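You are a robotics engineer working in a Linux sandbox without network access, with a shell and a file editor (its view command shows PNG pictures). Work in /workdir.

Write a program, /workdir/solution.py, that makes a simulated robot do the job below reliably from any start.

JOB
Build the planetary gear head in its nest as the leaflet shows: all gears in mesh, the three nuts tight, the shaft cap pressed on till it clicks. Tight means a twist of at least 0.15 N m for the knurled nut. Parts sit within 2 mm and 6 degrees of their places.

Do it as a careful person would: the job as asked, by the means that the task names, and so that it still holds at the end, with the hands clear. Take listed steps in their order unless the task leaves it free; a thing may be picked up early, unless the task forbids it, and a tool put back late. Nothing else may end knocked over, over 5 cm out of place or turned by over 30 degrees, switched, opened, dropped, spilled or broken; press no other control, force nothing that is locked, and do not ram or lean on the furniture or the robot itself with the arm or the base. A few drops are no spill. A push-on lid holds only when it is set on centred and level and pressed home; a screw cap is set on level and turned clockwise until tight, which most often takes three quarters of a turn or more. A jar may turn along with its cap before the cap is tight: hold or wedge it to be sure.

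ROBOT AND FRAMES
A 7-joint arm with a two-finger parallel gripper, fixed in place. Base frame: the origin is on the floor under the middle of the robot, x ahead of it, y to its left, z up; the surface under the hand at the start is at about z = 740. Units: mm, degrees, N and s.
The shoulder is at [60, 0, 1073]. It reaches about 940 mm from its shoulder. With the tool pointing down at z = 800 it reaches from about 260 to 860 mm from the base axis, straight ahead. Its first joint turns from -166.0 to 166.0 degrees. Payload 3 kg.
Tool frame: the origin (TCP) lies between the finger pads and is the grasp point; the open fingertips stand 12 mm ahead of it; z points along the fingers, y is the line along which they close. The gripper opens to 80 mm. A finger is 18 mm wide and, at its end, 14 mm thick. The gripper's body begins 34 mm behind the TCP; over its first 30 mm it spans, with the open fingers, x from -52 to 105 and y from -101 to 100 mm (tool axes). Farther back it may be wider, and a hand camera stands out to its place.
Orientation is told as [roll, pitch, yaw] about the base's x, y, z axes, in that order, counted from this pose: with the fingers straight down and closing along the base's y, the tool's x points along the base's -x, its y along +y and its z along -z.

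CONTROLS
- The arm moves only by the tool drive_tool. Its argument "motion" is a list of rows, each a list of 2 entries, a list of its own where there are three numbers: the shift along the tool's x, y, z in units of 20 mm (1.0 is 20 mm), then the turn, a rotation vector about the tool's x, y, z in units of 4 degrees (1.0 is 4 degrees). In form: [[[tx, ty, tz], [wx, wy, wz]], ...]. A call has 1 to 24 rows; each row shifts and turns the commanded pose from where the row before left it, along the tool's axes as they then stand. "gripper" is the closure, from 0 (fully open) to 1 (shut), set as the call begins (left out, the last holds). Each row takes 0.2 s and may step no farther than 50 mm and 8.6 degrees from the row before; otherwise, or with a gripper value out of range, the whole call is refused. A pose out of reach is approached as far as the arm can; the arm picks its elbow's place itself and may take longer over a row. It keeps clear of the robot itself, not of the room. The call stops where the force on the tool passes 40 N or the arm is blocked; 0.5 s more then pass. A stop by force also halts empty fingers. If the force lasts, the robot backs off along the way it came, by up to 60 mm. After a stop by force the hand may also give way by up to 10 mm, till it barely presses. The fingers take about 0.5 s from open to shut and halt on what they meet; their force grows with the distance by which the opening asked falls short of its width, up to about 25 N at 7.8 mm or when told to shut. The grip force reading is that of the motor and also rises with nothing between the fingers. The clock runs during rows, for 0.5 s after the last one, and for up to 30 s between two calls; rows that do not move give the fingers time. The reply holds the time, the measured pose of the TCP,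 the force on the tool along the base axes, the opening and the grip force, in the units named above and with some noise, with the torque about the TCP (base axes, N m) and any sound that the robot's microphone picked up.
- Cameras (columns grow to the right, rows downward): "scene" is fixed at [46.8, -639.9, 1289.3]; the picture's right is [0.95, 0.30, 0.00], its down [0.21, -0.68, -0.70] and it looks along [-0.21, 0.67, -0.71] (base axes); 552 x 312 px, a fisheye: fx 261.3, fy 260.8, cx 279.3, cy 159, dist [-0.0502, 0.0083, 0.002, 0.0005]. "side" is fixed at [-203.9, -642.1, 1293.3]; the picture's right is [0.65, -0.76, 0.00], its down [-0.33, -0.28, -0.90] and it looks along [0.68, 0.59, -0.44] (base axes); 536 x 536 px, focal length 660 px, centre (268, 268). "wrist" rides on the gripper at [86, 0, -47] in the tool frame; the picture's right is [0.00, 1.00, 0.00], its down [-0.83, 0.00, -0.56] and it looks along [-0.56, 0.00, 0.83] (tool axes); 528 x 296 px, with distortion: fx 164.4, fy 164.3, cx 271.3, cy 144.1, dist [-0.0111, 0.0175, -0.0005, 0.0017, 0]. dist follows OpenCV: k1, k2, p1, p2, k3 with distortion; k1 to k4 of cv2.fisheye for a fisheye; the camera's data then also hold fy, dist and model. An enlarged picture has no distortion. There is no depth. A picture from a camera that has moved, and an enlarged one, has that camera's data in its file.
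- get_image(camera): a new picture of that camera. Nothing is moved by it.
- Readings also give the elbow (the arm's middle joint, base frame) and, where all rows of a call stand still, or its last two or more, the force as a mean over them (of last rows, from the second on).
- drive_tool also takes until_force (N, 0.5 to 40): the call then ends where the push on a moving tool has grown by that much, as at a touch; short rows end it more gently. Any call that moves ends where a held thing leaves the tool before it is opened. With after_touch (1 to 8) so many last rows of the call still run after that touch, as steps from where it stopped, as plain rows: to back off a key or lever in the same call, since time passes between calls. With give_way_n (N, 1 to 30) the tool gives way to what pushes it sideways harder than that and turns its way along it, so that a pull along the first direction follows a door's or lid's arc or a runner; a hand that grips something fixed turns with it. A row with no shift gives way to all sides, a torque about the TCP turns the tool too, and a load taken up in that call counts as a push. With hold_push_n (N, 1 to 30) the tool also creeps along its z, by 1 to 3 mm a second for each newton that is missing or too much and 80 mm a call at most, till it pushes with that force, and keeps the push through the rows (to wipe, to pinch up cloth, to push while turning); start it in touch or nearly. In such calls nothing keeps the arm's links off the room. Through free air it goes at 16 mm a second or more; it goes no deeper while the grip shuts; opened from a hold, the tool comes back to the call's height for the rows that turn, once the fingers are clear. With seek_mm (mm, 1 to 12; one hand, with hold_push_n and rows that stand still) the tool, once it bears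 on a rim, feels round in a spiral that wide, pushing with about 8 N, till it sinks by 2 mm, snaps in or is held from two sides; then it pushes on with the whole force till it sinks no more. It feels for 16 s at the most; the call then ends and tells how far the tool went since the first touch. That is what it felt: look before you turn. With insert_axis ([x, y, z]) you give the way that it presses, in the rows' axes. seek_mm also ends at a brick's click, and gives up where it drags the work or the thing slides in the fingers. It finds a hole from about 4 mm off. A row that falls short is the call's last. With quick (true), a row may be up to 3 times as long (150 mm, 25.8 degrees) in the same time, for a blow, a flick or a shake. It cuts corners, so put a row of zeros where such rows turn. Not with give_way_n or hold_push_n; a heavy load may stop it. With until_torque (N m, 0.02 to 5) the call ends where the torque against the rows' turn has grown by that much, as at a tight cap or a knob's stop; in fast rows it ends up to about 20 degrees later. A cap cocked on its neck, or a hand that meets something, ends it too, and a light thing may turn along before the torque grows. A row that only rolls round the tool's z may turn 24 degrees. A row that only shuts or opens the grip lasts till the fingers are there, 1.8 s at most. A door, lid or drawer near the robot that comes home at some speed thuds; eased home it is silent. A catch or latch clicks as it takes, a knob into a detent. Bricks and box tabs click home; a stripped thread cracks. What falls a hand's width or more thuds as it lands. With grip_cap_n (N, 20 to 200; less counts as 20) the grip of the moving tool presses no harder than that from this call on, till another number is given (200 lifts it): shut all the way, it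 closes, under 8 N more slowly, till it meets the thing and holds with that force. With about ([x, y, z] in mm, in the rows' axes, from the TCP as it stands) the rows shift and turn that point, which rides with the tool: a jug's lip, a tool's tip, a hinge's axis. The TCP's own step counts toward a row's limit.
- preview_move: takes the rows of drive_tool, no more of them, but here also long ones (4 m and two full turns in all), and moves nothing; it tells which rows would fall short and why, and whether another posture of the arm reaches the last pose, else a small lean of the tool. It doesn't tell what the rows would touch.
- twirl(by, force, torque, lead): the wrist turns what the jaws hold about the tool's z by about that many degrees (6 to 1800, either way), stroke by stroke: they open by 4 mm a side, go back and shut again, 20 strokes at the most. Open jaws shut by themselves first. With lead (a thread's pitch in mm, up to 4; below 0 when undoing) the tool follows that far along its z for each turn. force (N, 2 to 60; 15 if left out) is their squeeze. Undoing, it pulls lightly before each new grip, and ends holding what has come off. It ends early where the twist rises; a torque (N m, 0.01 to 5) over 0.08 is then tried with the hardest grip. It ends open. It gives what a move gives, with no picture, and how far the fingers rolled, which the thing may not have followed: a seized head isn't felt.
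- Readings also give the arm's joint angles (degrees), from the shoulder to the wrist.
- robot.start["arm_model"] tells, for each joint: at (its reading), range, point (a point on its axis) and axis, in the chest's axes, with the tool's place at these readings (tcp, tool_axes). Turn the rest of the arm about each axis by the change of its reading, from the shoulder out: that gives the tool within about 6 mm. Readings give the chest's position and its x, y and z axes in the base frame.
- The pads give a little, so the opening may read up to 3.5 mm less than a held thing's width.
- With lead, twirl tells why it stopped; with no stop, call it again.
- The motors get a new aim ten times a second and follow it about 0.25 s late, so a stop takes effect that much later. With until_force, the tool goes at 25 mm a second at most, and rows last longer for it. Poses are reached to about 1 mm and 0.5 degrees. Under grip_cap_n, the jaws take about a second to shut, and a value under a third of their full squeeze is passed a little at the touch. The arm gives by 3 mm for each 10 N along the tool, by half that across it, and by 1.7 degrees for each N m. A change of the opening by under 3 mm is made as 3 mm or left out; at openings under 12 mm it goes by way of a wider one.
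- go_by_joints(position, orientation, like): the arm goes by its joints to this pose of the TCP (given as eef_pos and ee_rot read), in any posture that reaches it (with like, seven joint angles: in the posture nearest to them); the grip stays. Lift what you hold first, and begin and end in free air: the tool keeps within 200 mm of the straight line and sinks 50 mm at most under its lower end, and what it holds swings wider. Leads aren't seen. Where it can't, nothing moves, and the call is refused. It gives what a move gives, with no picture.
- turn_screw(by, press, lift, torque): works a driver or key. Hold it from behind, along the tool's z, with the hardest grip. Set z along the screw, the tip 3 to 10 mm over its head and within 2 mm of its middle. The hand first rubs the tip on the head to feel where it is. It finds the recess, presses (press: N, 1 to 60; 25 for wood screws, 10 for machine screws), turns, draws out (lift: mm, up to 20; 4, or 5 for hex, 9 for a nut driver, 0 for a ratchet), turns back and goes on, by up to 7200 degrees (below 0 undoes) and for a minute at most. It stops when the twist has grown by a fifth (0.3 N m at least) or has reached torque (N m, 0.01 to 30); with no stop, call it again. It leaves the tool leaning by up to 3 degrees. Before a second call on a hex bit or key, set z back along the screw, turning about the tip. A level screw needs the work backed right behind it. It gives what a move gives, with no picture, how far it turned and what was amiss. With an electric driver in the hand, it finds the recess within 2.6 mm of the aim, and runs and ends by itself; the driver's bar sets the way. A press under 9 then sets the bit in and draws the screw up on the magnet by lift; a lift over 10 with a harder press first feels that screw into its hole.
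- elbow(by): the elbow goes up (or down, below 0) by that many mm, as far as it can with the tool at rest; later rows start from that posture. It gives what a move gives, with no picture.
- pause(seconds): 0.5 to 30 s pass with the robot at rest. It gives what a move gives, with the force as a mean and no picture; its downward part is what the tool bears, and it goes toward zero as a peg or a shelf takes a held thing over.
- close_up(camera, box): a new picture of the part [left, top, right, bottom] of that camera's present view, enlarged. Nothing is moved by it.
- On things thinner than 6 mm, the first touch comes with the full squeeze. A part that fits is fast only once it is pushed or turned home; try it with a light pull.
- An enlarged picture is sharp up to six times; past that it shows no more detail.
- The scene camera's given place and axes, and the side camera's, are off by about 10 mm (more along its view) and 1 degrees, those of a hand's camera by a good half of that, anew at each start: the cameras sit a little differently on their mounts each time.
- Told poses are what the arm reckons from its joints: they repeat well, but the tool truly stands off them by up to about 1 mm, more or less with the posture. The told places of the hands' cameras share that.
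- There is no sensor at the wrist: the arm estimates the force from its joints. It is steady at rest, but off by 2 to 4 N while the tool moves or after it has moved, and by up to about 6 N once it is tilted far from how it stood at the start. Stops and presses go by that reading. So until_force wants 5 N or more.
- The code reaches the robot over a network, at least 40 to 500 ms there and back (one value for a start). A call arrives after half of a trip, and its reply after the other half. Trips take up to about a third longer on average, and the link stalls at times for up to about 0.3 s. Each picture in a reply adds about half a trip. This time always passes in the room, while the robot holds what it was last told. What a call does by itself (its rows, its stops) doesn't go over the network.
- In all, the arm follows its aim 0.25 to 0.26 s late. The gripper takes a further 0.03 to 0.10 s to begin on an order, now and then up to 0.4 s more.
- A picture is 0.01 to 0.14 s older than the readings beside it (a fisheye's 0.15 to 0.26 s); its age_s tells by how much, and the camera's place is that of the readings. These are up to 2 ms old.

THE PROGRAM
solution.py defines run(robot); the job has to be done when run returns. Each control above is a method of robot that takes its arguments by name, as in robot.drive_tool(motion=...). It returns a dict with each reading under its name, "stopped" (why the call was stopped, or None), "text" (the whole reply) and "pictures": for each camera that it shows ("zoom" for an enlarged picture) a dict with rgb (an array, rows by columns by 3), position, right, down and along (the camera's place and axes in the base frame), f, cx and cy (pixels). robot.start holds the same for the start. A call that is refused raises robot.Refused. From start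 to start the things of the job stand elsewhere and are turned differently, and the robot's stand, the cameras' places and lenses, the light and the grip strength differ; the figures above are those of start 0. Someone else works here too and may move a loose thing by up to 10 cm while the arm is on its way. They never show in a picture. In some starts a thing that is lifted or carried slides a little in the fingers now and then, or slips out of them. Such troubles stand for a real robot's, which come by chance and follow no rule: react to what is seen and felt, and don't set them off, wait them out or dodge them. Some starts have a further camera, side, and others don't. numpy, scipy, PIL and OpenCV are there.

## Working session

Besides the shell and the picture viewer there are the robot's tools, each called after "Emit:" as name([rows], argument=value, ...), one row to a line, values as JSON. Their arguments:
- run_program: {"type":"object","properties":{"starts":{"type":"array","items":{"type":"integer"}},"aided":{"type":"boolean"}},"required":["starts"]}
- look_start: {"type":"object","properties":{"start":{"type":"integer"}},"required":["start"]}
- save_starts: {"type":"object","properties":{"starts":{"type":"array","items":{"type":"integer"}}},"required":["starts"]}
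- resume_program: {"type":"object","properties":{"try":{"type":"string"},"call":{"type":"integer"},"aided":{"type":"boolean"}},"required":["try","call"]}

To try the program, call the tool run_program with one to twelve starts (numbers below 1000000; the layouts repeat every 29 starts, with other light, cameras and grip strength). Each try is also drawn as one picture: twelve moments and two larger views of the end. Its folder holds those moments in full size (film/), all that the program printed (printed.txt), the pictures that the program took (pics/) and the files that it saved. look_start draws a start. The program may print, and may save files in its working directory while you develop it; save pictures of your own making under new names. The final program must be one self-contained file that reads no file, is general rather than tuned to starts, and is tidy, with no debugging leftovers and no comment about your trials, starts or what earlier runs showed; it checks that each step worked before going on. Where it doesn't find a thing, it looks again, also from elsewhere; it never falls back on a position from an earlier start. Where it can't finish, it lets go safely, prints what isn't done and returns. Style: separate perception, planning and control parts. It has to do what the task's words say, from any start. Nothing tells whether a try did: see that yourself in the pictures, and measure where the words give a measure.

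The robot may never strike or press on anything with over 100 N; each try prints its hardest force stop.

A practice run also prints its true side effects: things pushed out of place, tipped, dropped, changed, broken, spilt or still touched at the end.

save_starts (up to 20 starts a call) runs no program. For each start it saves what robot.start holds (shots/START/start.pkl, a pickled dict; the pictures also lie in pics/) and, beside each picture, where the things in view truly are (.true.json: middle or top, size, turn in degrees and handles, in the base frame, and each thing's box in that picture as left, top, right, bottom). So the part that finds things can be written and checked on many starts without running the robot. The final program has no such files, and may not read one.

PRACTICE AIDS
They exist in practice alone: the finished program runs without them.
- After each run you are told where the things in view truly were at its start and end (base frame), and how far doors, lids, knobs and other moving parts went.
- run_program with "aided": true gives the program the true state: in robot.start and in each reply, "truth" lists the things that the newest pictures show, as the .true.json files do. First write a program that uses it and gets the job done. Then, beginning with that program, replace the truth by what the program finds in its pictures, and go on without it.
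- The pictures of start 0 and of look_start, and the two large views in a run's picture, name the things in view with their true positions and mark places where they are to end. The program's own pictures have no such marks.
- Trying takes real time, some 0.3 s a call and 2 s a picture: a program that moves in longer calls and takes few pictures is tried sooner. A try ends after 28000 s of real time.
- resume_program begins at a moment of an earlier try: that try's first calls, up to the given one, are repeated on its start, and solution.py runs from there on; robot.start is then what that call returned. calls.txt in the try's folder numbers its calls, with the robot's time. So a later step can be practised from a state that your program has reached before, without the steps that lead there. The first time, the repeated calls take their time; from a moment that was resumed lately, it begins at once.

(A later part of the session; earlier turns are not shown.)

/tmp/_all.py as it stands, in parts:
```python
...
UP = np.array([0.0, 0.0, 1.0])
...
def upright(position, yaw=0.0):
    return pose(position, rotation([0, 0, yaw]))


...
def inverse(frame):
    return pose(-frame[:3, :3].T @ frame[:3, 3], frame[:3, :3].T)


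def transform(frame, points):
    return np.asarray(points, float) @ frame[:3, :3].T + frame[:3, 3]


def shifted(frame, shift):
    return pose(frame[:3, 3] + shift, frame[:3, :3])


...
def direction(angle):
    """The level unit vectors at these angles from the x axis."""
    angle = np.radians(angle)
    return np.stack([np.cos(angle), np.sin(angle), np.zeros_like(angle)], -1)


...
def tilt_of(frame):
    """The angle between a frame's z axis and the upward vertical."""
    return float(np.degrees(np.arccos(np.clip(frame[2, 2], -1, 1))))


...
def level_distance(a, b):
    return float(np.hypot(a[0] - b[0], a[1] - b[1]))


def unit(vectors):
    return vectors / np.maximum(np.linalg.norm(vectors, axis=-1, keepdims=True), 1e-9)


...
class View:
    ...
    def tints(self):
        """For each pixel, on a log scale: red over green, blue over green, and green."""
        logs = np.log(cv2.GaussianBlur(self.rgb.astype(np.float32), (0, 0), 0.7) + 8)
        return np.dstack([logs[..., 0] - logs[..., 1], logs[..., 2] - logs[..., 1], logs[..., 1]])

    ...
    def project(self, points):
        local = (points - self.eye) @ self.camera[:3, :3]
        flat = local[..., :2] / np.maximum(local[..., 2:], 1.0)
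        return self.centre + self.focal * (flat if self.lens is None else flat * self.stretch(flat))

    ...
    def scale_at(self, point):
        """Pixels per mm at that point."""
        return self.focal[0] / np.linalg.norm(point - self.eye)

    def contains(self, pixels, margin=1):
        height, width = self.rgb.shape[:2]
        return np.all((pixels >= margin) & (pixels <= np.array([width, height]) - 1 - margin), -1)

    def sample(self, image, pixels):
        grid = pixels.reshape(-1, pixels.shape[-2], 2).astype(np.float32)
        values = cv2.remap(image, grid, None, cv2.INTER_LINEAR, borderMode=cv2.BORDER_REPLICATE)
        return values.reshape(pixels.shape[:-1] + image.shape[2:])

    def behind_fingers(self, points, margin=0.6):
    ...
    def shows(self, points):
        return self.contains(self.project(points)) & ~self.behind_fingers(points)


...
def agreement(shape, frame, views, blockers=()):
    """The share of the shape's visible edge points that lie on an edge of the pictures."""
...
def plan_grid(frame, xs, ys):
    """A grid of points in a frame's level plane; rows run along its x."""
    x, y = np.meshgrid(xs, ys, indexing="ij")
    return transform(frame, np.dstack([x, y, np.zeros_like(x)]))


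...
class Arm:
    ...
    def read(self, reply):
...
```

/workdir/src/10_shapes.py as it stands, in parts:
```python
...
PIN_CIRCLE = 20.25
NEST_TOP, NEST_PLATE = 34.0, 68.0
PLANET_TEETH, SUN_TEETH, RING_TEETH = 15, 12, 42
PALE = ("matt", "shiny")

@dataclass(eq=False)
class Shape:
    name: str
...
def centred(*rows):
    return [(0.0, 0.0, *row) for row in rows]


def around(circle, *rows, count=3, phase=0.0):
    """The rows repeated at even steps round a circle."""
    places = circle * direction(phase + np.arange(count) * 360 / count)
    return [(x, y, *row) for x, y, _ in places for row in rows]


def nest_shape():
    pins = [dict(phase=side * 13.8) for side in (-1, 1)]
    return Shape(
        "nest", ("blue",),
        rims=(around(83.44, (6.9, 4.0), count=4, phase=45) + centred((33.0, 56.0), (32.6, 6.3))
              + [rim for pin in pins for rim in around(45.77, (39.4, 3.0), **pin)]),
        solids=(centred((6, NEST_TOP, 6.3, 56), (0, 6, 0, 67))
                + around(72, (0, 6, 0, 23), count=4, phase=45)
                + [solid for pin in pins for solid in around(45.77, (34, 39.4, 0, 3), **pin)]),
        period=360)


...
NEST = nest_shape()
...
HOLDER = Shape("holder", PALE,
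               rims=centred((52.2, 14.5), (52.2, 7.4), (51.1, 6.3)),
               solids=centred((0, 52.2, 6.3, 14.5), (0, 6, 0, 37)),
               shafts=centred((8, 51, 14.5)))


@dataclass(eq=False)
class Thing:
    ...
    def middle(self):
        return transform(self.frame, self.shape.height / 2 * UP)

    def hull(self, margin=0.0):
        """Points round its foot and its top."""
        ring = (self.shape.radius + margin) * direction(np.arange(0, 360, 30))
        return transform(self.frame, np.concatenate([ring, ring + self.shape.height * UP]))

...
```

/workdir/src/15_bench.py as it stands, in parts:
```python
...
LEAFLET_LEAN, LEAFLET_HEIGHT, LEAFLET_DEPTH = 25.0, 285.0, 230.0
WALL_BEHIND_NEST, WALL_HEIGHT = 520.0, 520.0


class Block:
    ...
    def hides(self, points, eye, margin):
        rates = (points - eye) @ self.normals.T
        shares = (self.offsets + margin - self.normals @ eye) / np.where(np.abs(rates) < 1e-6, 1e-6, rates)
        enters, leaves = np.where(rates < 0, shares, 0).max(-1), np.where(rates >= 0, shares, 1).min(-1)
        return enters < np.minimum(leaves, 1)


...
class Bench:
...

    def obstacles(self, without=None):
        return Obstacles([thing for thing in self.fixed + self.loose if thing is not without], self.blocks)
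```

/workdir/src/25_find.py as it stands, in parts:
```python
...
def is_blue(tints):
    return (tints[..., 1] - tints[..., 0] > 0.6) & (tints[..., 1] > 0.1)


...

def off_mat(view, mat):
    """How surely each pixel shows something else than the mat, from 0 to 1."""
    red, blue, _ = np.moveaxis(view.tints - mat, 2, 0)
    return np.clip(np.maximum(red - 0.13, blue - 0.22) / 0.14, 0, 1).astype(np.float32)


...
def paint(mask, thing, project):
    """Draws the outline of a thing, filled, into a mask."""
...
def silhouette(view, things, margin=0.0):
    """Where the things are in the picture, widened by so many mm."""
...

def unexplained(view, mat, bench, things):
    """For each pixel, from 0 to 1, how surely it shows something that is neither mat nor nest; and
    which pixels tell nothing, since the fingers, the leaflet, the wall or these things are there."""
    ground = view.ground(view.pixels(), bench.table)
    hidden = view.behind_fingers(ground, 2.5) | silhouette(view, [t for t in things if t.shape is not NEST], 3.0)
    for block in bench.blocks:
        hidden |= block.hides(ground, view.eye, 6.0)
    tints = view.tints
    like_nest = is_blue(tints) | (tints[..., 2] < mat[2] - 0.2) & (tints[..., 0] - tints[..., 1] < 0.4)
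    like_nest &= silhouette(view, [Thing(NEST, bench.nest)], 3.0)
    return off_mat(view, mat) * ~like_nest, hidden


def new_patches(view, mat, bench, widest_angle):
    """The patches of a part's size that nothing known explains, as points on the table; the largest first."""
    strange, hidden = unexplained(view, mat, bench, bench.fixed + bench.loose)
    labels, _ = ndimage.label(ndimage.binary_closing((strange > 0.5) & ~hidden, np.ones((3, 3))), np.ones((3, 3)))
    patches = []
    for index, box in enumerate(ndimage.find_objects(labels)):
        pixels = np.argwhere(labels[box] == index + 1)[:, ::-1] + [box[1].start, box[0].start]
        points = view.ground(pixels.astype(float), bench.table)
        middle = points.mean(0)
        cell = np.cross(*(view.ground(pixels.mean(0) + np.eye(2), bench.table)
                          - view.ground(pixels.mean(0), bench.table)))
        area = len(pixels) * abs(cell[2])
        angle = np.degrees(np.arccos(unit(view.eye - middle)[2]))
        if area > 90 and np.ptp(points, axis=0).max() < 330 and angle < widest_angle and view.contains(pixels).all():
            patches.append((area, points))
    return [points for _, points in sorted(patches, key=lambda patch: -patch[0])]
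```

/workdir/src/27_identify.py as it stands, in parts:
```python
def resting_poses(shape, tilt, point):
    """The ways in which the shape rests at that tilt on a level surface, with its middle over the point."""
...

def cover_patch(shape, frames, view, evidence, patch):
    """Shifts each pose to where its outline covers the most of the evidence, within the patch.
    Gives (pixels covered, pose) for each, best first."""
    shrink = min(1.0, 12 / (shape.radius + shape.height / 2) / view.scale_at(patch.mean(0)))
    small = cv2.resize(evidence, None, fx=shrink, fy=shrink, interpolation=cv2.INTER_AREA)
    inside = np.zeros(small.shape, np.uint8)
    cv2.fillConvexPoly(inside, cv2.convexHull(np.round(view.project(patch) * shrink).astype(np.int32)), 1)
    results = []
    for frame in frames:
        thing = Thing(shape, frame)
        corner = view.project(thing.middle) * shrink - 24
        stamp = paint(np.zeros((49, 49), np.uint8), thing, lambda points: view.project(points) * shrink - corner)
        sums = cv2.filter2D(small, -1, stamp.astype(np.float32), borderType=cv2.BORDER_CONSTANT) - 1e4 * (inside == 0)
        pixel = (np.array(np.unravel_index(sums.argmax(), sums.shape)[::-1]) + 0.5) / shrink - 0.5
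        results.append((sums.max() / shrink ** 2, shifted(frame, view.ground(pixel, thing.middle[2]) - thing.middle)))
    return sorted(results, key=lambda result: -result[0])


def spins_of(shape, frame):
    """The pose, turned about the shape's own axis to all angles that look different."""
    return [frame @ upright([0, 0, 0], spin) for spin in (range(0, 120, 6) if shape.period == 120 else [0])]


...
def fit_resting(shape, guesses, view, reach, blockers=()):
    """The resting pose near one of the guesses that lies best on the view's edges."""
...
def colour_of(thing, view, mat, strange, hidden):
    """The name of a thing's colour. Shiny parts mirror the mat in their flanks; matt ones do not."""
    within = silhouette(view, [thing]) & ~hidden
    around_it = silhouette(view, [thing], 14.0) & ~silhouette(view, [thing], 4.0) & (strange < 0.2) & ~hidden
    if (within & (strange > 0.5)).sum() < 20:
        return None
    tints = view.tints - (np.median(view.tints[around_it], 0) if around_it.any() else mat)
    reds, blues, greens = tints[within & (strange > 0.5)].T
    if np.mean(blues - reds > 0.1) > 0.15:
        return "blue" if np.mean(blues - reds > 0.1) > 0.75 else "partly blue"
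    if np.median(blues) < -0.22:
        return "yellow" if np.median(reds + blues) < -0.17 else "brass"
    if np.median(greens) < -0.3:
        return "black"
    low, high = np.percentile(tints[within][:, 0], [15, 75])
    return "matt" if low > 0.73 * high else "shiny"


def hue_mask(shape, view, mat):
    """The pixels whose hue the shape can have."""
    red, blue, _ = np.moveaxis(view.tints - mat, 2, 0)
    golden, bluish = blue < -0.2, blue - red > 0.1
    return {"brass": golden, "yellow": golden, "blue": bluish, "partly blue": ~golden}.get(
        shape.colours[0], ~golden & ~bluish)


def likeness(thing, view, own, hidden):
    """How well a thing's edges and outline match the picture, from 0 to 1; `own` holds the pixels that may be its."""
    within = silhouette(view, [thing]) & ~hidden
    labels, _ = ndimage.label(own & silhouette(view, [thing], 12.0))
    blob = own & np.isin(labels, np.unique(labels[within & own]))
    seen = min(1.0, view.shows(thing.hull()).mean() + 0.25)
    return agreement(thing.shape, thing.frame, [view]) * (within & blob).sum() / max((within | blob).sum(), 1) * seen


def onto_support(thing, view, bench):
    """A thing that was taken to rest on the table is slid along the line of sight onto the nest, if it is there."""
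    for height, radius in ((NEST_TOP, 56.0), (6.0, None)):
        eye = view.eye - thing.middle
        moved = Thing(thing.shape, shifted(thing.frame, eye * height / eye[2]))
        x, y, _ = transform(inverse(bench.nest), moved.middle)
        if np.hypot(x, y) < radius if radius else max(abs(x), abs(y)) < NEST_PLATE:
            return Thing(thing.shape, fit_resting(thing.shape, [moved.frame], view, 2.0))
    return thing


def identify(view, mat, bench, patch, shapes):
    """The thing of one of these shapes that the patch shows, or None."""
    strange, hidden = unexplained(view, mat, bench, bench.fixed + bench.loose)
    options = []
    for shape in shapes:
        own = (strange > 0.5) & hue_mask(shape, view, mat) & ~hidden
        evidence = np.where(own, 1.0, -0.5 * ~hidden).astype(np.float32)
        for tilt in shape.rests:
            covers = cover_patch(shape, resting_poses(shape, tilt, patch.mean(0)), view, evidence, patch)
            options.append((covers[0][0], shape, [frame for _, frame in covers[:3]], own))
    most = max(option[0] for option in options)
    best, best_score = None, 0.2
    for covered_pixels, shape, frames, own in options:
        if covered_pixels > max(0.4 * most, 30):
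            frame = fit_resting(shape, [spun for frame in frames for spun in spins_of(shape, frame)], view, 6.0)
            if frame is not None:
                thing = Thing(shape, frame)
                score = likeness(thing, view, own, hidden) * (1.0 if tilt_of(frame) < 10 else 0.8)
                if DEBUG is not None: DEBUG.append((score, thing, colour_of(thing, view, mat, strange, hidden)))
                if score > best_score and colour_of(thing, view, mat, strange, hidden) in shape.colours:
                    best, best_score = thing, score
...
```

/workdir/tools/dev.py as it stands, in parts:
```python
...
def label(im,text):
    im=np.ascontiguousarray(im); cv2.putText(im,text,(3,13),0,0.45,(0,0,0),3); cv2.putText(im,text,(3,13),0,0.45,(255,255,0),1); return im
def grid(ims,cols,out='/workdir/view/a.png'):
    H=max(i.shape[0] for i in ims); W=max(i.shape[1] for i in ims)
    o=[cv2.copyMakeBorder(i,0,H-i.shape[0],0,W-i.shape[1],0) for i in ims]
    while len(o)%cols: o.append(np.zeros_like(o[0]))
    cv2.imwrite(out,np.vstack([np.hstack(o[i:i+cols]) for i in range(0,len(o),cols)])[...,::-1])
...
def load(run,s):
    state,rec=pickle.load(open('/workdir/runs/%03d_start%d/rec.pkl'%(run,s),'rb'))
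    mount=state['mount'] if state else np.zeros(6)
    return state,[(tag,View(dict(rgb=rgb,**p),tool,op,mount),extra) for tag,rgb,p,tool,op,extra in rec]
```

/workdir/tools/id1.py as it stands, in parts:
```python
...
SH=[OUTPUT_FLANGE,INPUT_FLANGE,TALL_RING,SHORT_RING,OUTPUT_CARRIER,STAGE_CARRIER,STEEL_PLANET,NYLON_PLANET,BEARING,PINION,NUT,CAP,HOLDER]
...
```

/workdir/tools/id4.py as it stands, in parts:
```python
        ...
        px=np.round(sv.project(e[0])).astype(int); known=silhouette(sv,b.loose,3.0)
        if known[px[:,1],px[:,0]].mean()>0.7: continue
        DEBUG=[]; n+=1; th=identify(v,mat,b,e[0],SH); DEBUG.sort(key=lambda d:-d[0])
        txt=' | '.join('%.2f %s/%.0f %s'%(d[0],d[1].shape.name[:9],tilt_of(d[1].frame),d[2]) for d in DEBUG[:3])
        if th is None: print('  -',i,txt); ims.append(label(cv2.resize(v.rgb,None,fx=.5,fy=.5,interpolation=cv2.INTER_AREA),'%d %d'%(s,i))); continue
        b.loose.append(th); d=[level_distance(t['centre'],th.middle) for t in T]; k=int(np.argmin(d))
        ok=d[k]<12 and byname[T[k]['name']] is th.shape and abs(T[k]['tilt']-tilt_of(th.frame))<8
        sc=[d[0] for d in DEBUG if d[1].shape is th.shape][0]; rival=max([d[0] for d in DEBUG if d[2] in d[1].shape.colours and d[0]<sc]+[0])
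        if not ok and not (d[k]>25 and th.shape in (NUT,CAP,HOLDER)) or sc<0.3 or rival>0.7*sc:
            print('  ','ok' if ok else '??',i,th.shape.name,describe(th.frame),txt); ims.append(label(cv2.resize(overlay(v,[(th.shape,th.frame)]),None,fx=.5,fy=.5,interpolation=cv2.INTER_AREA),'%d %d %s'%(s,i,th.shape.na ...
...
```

View /workdir/view/a.png

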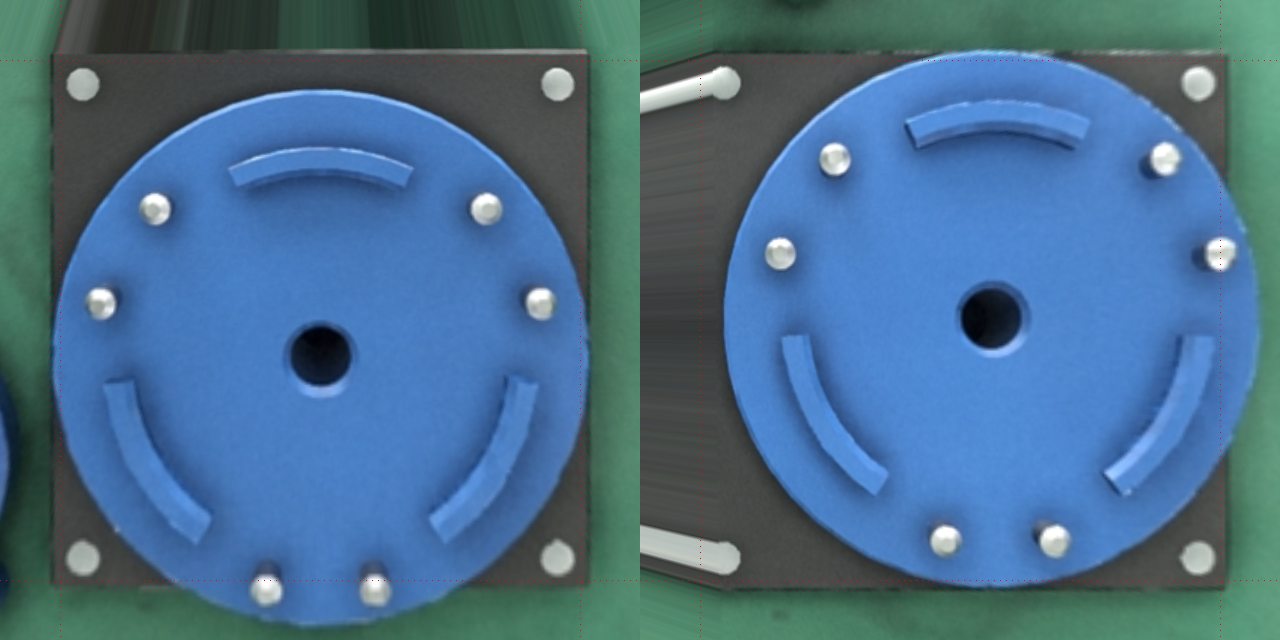

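```bash
cd /workdir; python3 - <<'E'
s=open('src/10_shapes.py').read()
s=s.replace("NEST_TOP, NEST_PLATE = 34.0, 68.0","NEST_TOP, NEST_RADIUS = 34.0, 56.0\nPLATE_TOP, PLATE_HALF = 6.0, 67.0")
s=s.replace("""        solids=(centred((6, NEST_TOP, 6.3, 56), (0, 6, 0, 67))
                + around(72, (0, 6, 0, 23), count=4, phase=45)""","""        solids=(centred((PLATE_TOP, NEST_TOP, 6.3, NEST_RADIUS), (0, PLATE_TOP, 0, PLATE_HALF))
                + around(60, (0, PLATE_TOP, 0, 26), count=4, phase=45)
                + around(81, (0, PLATE_TOP, 0, 12), count=4, phase=45)""")
s=s.replace('''@dataclass(eq=False)
class Thing:''','''PINS = Shape("carrier's pins", PALE,
             rims=around(PIN_CIRCLE, (11.7, 1.8), (10.5, 2.95)),
             solids=around(PIN_CIRCLE, (0, 10.5, 0, 2.95), (10.5, 11.7, 0, 1.8)),
             shafts=around(PIN_CIRCLE, (1, 10, 2.95)),
             period=120)


@dataclass(eq=False)
class Thing:''').replace("shafts=centred((8, 51, 14.5)))\n\n\nPINS","shafts=centred((8, 51, 14.5)))\nPINS")
open('src/10_shapes.py','w').write(s)

s=open('src/25_find.py').read()
a=s.index("def unexplained"); b=s.index("def new_patches")
s=s[:a]+'''def nest_pixels(view, mat, nest):
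    """The pixels that show the nest itself: its blue disc and its dark plate."""
    corners = (PLATE_HALF + 3) * np.sqrt(2) * direction(np.arange(45, 360, 90))
    plate = np.zeros(view.rgb.shape[:2], np.uint8)
    pixels = view.project(transform(nest, np.concatenate([corners, corners + PLATE_TOP * UP])))
    cv2.fillConvexPoly(plate, cv2.convexHull(np.round(np.clip(pixels, -2000, 3000)).astype(np.int32)), 1)
    within = silhouette(view, [Thing(NEST, nest)], 3.0) | plate.astype(bool)
    blue = ndimage.binary_dilation(is_blue(view.tints), iterations=2)
    return within & (blue | (view.tints[..., 2] < mat[2] + 0.05) & (view.tints[..., 1] - mat[1] > -0.2))


def sheen_of(view, mat, table):
    """How much paler than elsewhere the mat is about each pixel, where it mirrors a lamp."""
    shrink = min(1.0, 0.1 / view.scale_at(view.ground(view.pixels().mean((0, 1)), table)))
    paler = cv2.resize(view.tints[..., 0] - mat[0], None, fx=shrink, fy=shrink, interpolation=cv2.INTER_AREA)
    paler = np.clip(ndimage.grey_opening(paler, size=11), 0, 0.18).astype(np.float32)
    return cv2.resize(paler, view.rgb.shape[1::-1], interpolation=cv2.INTER_LINEAR)


def unexplained(view, mat, bench, things):
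    """For each pixel, from 0 to 1, how surely it shows something that is neither mat nor nest; and
    which pixels tell nothing, since the fingers, the leaflet, the wall or these things are there."""
    ground = view.ground(view.pixels(), bench.table)
    hidden = view.behind_fingers(ground, 2.5) | silhouette(view, [t for t in things if t.shape is not NEST], 3.0)
    for block in bench.blocks:
        hidden |= block.hides(ground, view.eye, 6.0)
    return off_mat(view, mat, sheen_of(view, mat, bench.table)) * ~nest_pixels(view, mat, bench.nest), hidden


def vanished(view, mat, bench):
    """The loose things whose places are in plain view and show only the mat."""
    strange, hidden = unexplained(view, mat, bench, bench.fixed)
    gone = []
    for thing in bench.loose:
        if view.shows(thing.hull()).all() and unit(view.eye - thing.middle)[2] > 0.65:
            within = silhouette(view, [thing])
            if within.any() and np.mean(hidden[within]) < 0.1 and np.mean(strange[within]) < 0.12:
                gone.append(thing)
    return gone


'''+s[b:]
s=s.replace('''def off_mat(view, mat):
    """How surely each pixel shows something else than the mat, from 0 to 1."""
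    red, blue, _ = np.moveaxis(view.tints - mat, 2, 0)
    return np.clip(np.maximum(red - 0.13, blue - 0.22) / 0.14, 0, 1).astype(np.float32)''','''def off_mat(view, mat, sheen=0.0):
    """How surely each pixel shows something else than the mat, from 0 to 1."""
    red, blue, _ = np.moveaxis(view.tints - mat, 2, 0)
    return np.clip(np.maximum(red - 0.13 - 0.7 * sheen, blue - 0.22) / 0.14, 0, 1).astype(np.float32)''')
s=s.replace("if area > 90 and np.ptp(points, axis=0).max() < 330 and angle < widest_angle and view.contains(pixels).all():\n            patches.append((area, points))",
"whole = view.contains(pixels).all() and np.ptp(points, axis=0).max() < 330\n        if whole and area > 90 and angle < widest_angle and bench.spans(middle):\n            patches.append((area, points))")
open('src/25_find.py','w').write(s)

s=open('src/15_bench.py').read()
s=s.replace('''    def obstacles(self, without=None):''','''    def spans(self, points):
        """Whether the points lie over the table."""
        local = transform(inverse(self.nest), points)
        return (local[..., 0] > -TABLE_FRONT) & (np.abs(local[..., 1]) < TABLE_HALF_WIDTH)

    def obstacles(self, without=None):''')
s=s.replace("WALL_BEHIND_NEST, WALL_HEIGHT = 520.0, 520.0\n","WALL_BEHIND_NEST, WALL_HEIGHT = 520.0, 520.0\nTABLE_FRONT, TABLE_HALF_WIDTH = 205.0, 640.0\n")
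open('src/15_bench.py','w').write(s)

s=open('src/27_identify.py').read()
a=s.index("def cover_patch"); b=s.index("def spins_of")
s=s[:a]+'''def best_cover(shape, frames, view, evidence):
    """Shifts each pose to where its outline covers the most of the evidence.
    Gives (pixels covered, pose) for each, best first."""
    shrink = min(1.0, 12 / (shape.radius + shape.height / 2) / view.scale_at(frames[0][:3, 3]))
    small = cv2.resize(evidence, None, fx=shrink, fy=shrink, interpolation=cv2.INTER_AREA)
    results = []
    for frame in frames:
        thing = Thing(shape, frame)
        corner = view.project(thing.middle) * shrink - 24
        stamp = paint(np.zeros((49, 49), np.uint8), thing, lambda points: view.project(points) * shrink - corner)
        sums = cv2.filter2D(small, -1, stamp.astype(np.float32), borderType=cv2.BORDER_CONSTANT)
        pixel = (np.array(np.unravel_index(sums.argmax(), sums.shape)[::-1]) + 0.5) / shrink - 0.5
        results.append((sums.max() / shrink ** 2, shifted(frame, view.ground(pixel, thing.middle[2]) - thing.middle)))
    return sorted(results, key=lambda result: -result[0])


'''+s[b:]
a=s.index("def likeness")
s=s[:a]+'''def likeness(thing, view, own, hidden):
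    """How well a thing's edges and outline match the picture, from 0 to 1; `own` holds the pixels that may be its."""
    within = silhouette(view, [thing]) & ~hidden
    labels, _ = ndimage.label(own & silhouette(view, [thing], 12.0))
    blob = own & np.isin(labels, np.unique(labels[within & own]))
    shared = (within & blob).sum()
    overlap = shared / max(shared + (blob & ~within).sum() + 0.35 * (within & ~blob).sum(), 1)
    return agreement(thing.shape, thing.frame, [view]) * overlap * min(1.0, 1.3 * view.shows(thing.hull()).mean())


def onto_support(thing, view, bench):
    """A thing that was taken to rest on the table is slid along the line of sight onto the nest, if it is there."""
    for height in (NEST_TOP, PLATE_TOP):
        towards = view.eye - thing.middle
        moved = shifted(thing.frame, towards * height / towards[2])
        x, y, _ = transform(inverse(bench.nest), Thing(thing.shape, moved).middle)
        if np.hypot(x, y) < NEST_RADIUS if height == NEST_TOP else max(abs(x), abs(y)) < PLATE_HALF:
            return Thing(thing.shape, fit_resting(thing.shape, [moved], view, 2.0))
    return thing


def identify(view, mat, bench, patch):
    """The part that is in view about the patch, a set of points on the table, and not yet known; or None."""
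    strange, hidden = unexplained(view, mat, bench, bench.fixed + bench.loose)
    near = np.zeros(hidden.shape, np.uint8)
    cv2.fillConvexPoly(near, cv2.convexHull(np.round(view.project(patch)).astype(np.int32)), 1)
    near = cv2.distanceTransform(1 - near, cv2.DIST_L2, 3) < 25 * view.scale_at(patch.mean(0))
    options = []
    for shape in dict.fromkeys(bench.wanted + [HOLDER]):
        own = (strange > 0.5) & hue_mask(shape, view, mat) & ~hidden
        evidence = np.where(own, near, -0.35 * ~hidden).astype(np.float32)
        for tilt in shape.rests:
            covers = best_cover(shape, resting_poses(shape, tilt, patch.mean(0)), view, evidence)
            options.append((covers[0][0], shape, [frame for _, frame in covers[:3]], own))
    enough = max(30, 0.35 * max(option[0] for option in options))
    best, best_score = None, LEAST_LIKENESS
    for _, shape, frames, own in [option for option in options if option[0] > enough]:
        frame = fit_resting(shape, [spun for frame in frames for spun in spins_of(shape, frame)], view, 7.0)
        if frame is not None:
            thing = Thing(shape, frame)
            score = likeness(thing, view, own, hidden) * (0.72 if tilt_of(frame) > 10 and shape.radius < 20 else 1)
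            if DEBUG is not None: DEBUG.append((score, thing, colour_of(thing, view, mat, strange, hidden)))
            if score > best_score and colour_of(thing, view, mat, strange, hidden) in shape.colours:
                best, best_score = thing, score
    return best and onto_support(best, view, bench)


def tooth_phase(view, frame):
    """By how much a planet gear's nearest tooth is turned from the x axis of that frame."""
    angles = np.arange(0, 360, 0.5)
    points = transform(frame, 10 * direction(angles) + 11.8 * UP)
    light = view.sample(view.tone, view.project(points)[None])[0][:, [0, 2]].sum(1)
    light -= ndimage.uniform_filter1d(light, len(angles) // PLANET_TEETH, mode="wrap")
    wave = (light * np.exp(1j * np.radians(angles * PLANET_TEETH)))[view.shows(points)].sum()
    return float(np.degrees(np.angle(wave)) / PLANET_TEETH)
DEBUG=None
'''
s=s.replace('return "yellow" if np.median(reds + blues) < -0.17 else "brass"','return "yellow" if np.median(reds + blues) < -0.13 else "brass"')
s='\n\nLEAST_LIKENESS = 0.24\n'+s
open('src/27_identify.py','w').write(s)
s=open('tools/id4.py').read()
s=s.replace("th=identify(v,mat,b,e[0],SH)","b.wanted=SH[:-1]; th=identify(v,mat,b,e[0])")
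s=s.replace("        if known[px","        if unexplained(sv,mat,b,[])[0][px[:,1],px[:,0]].mean()<0.4 or not b.spans(e[0].mean(0)): continue\n        if known[px")
s=s.replace("if th is None: print('  -',i,txt); ims","if th is None:\n            if not DEBUG or DEBUG[0][0]<0.17: continue\n            print('  -',i,txt); ims")
s=s.replace("        b.loose.append(th); d=","        if any(level_distance(o.middle,th.middle)<22 and o.shape is th.shape for o in b.loose): continue\n        b.loose.append(th); d=").replace("d[k]<12","d[k]<20").replace("sc<0.3 or rival>0.7*sc","sc<0.33 or rival>0.8*sc")
open('tools/id4.py','w').write(s)
E
cd tools; (python3 id4.py 2 4 7 8 9 > /tmp/a.txt; cp ../view/a.png ../view/b.png) & python3 id4.py 12 13 14 21 27 17 > /tmp/b.txt; wait; cat /tmp/a.txt /tmp/b.txt
```

```text
== start 2
   ok 12 output carrier [515.06 78.78 744.53] yaw -178.5 tilt 64.3 0.27 output ca/64 shiny | 0.22 input pin/97 shiny | 0.07 bearing/91 shiny
  - 25 0.22 steel pla/90 shiny | 0.22 nylon pla/90 shiny | 0.12 steel pla/0 shiny
  found 20 zooms 22 40s [1, 1, 1, 1, 1, 1, 3, 3, 2, 1, 3, 1, 1]
== start 4
  - 67 0.17 input pin/0 brass | 0.13 output ca/0 shiny | 0.13 steel pla/90 brass
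  found 19 zooms 22 46s [1, 1, 1, 1, 1, 1, 3, 3, 2, 1, 2, 1, 1]
== start 7
  - 43 0.20 input pin/97 black | 0.18 steel pla/90 black | 0.18 nylon pla/90 black
  - 63 0.19 steel pla/90 shiny | 0.19 nylon pla/90 shiny
  found 20 zooms 26 45s [1, 1, 1, 1, 1, 1, 3, 3, 2, 1, 3, 1, 1]
== start 8
  - 67 0.19 output ca/0 matt | 0.17 output ca/64 matt | 0.17 input pin/97 matt
  - 68 0.18 output ca/66 matt | 0.16 input pin/0 shiny | 0.14 output ca/0 matt
  found 18 zooms 28 51s [1, 1, 1, 1, 0, 1, 3, 3, 2, 1, 3, 1, 0]
== start 9
   ok 11 short ring gear [509.63 443.42 740.00] yaw 59.3 tilt 0.0 0.32 short rin/0 shiny | 0.21 tall ring/0 shiny | 0.10 output ca/65 shiny
  - 12 0.23 holder/0 shiny | 0.20 input pin/0 shiny | 0.11 output ca/0 shiny
  - 21 0.19 input pin/97 shiny | 0.15 output ca/0 shiny | 0.14 output ca/64 shiny
  - 25 0.68 shaft cap/0 matt | 0.39 shaft cap/180 matt | 0.18 knurled n/90 matt
   ?? 45 knurled nut [620.16 309.14 740.00] yaw 0.0 tilt 0.0 0.85 shaft cap/0 brass | 0.53 shaft cap/180 brass | 0.47 shaft cap/89 brass
  - 75 0.78 shaft cap/0 brass | 0.43 shaft cap/180 brass | 0.15 shaft cap/90 brass
  found 20 zooms 34 58s [1, 1, 1, 1, 1, 1, 3, 3, 2, 1, 4, 0, 1]
== start 12
  - 17 0.20 steel pla/0 shiny | 0.20 nylon pla/0 shiny | 0.11 steel pla/90 shiny
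  - 35 0.38 steel pla/90 black | 0.38 nylon pla/90 black | 0.21 bearing/90 black
  found 19 zooms 23 43s [1, 1, 1, 1, 1, 1, 2, 3, 2, 1, 3, 1, 1]
== start 13
   ?? 8 input flange [425.49 -141.66 740.00] yaw 29.6 tilt 0.0 0.30 input fla/0 blue
   ?? 9 short ring gear [599.09 32.23 740.00] yaw 153.3 tilt 0.0 0.32 short rin/0 shiny | 0.18 tall ring/0 shiny | 0.17 output ca/65 shiny
  - 10 0.21 input pin/97 shiny | 0.18 output ca/65 shiny | 0.12 bearing/89 matt
  - 11 0.22 steel pla/0 black | 0.22 nylon pla/0 black | 0.17 input pin/0 black
   ?? 12 nylon planet gear [532.04 -245.43 740.00] yaw -0.0 tilt 0.0 0.29 steel pla/0 matt | 0.29 nylon pla/0 matt | 0.17 steel pla/90 shiny
   ?? 13 bearing [446.65 253.11 740.00] yaw 0.0 tilt 0.0 0.30 bearing/0 partly blue | 0.17 steel pla/90 partly blue | 0.17 nylon pla/90 partly blue
  - 17 0.19 steel pla/0 black | 0.19 nylon pla/0 black | 0.13 steel pla/90 black
   ?? 18 steel planet gear [500.97 247.43 740.00] yaw 0.0 tilt 0.0 0.43 steel pla/0 shiny | 0.43 nylon pla/0 shiny | 0.15 steel pla/90 shiny
   ?? 20 steel planet gear [490.72 123.00 740.00] yaw 0.0 tilt 0.0 0.58 steel pla/0 shiny | 0.58 nylon pla/0 shiny | 0.32 steel pla/90 shiny
  - 21 0.23 input pin/97 shiny | 0.14 steel pla/90 matt | 0.14 nylon pla/90 matt
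   ?? 25 output flange [727.40 314.46 740.00] yaw 70.7 tilt 0.0 0.38 output fl/0 matt | 0.19 short rin/0 shiny | 0.17 output ca/0 matt
   ?? 31 input flange [492.91 -122.39 740.00] yaw 29.5 tilt 0.0 0.42 input fla/0 blue
   ?? 32 stage carrier [540.32 -285.75 740.00] yaw 84.4 tilt 0.0 0.49 stage car/0 brass | 0.25 stage car/37 brass
   ?? 34 nylon planet gear [597.11 -216.42 740.00] yaw -0.0 tilt 0.0 0.41 steel pla/0 matt | 0.41 nylon pla/0 matt | 0.21 steel pla/90 matt
   ?? 37 nylon planet gear [741.96 -253.74 751.51] yaw 143.3 tilt 90.2 0.33 steel pla/90 matt | 0.33 nylon pla/90 matt | 0.17 bearing/89 matt
  - 43 0.21 short rin/0 shiny | 0.20 steel pla/90 shiny | 0.20 nylon pla/90 shiny
  - 48 0.18 short rin/0 shiny | 0.18 input pin/95 shiny | 0.14 output ca/64 shiny
  - 50 0.24 holder/0 shiny | 0.13 output ca/0 shiny | 0.09 output ca/65 matt
   ?? 51 steel planet gear [545.62 443.80 740.00] yaw -0.0 tilt 0.0 0.53 steel pla/0 shiny | 0.53 nylon pla/0 shiny | 0.23 steel pla/90 shiny
   ?? 56 bearing [388.71 283.51 740.00] yaw 0.0 tilt 0.0 0.34 bearing/0 partly blue | 0.16 bearing/89 partly blue
   ?? 57 steel planet gear [429.07 155.20 740.00] yaw 0.0 tilt 0.0 0.32 steel pla/0 shiny | 0.32 nylon pla/0 shiny | 0.23 steel pla/90 shiny
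   ?? 61 nylon planet gear [389.07 -468.36 740.00] yaw -0.0 tilt 0.0 0.25 steel pla/0 matt | 0.25 nylon pla/0 matt | 0.17 steel pla/90 shiny
   ?? 64 knurled nut [305.86 -350.71 740.00] yaw -0.0 tilt 0.0 0.83 knurled n/0 brass | 0.32 knurled n/180 brass | 0.29 knurled n/60 brass
  - 70 0.22 holder/0 shiny | 0.20 output ca/66 matt | 0.15 tall ring/0 shiny
   ?? 73 bearing [437.87 467.55 740.00] yaw 0.0 tilt 0.0 0.58 bearing/0 partly blue | 0.10 bearing/89 partly blue
   ?? 74 steel planet gear [520.85 431.17 740.00] yaw 0.0 tilt 0.0 0.70 steel pla/0 shiny | 0.70 nylon pla/0 shiny | 0.17 steel pla/90 shiny
  found 36 zooms 51 103s [2, 2, 1, 1, 0, 2, 7, 7, 4, 1, 6, 2, 1]
== start 14
   ok 9 input flange [509.99 176.77 740.00] yaw 5.8 tilt 0.0 0.28 input fla/0 blue
  - 16 0.85 shaft cap/0 brass | 0.44 shaft cap/180 brass | 0.19 shaft cap/90 brass
   ?? 39 knurled nut [460.97 393.09 740.00] yaw 0.0 tilt 0.0 0.79 shaft cap/0 brass | 0.47 shaft cap/180 brass | 0.39 shaft cap/88 brass
  - 57 0.21 bearing/89 blue | 0.11 input fla/0 blue | 0.08 bearing/0 blue
  found 20 zooms 36 52s [1, 1, 1, 1, 1, 1, 3, 3, 2, 1, 4, 0, 1]
== start 21
  found 20 zooms 20 39s [1, 1, 1, 1, 1, 1, 3, 3, 2, 1, 3, 1, 1]
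== start 27
   ok 9 tall ring gear [617.08 217.00 740.00] yaw 51.0 tilt 0.0 0.32 tall ring/0 black | 0.21 short rin/0 black | 0.10 output fl/0 black
  found 20 zooms 24 46s [1, 1, 1, 1, 1, 1, 3, 3, 2, 1, 3, 1, 1]
== start 17
  found 11 zooms 11 25s [1, 1, 0, 1, 1, 1, 0, 3, 0, 1, 1, 0, 1]
```

```bash
cd /workdir; cat > tools/v1.py <<'E'
exec(open('/workdir/tools/dev.py').read())
ims=[]
for a in sys.argv[2:]:
    s,i=map(int,a.split(':')); st,rec=load(int(sys.argv[1]),s); ims.append(label(cv2.resize(rec[i][1].rgb,None,fx=.75,fy=.75,interpolation=cv2.INTER_AREA),a))
grid(ims,3)
E
python3 tools/v1.py 25 9:25 8:67 8:68 12:17 12:35 9:12
```

```text
(no output)
```

View /workdir/view/a.png

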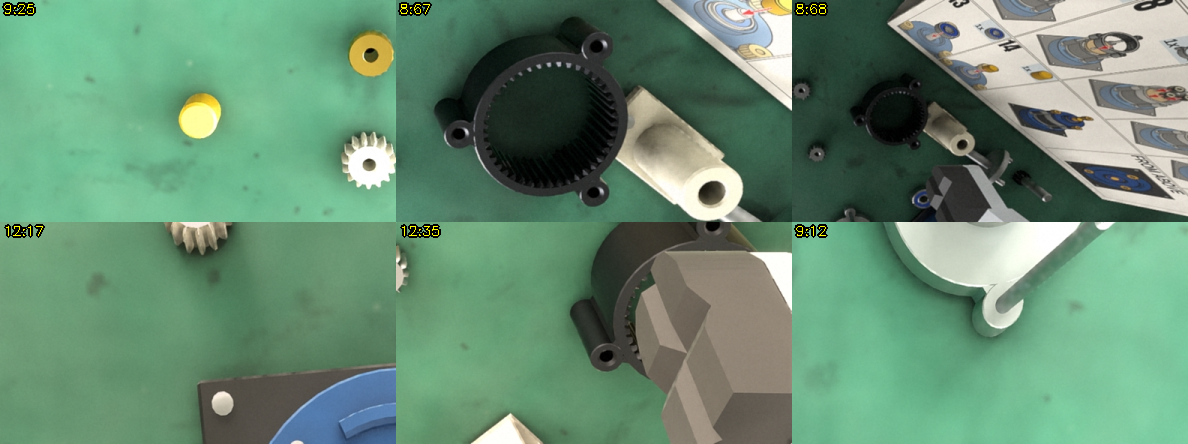

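```bash
cd /workdir; cat > tools/plate.py <<'E'
exec(open('/workdir/tools/dev.py').read())
ims=[]
for s in (7,21,27):
    st,rec=load(25,s); nest=st['bench'][1]; c=transform(nest,[120,145,6])
    cands=[(unit(v.eye-c)[2],i) for i,(t,v,e) in enumerate(rec) if t=='patch' and level_distance(e[0].mean(0),c)<30]
    v=rec[max(cands)[1]][1]
    xs=np.arange(-55,55,0.25); g=plan_grid(nest@upright([120,145,6]),xs,xs); im=v.sample(v.rgb,v.project(g)).copy()
    for k in range(-50,51,10): 
        i=int((k+55)*4); im[i,::6]=(255,0,0); im[::6,i]=(255,0,0)
    ims.append(im)
grid(ims,3)
E
python3 tools/plate.py
```

```text
(no output)
```

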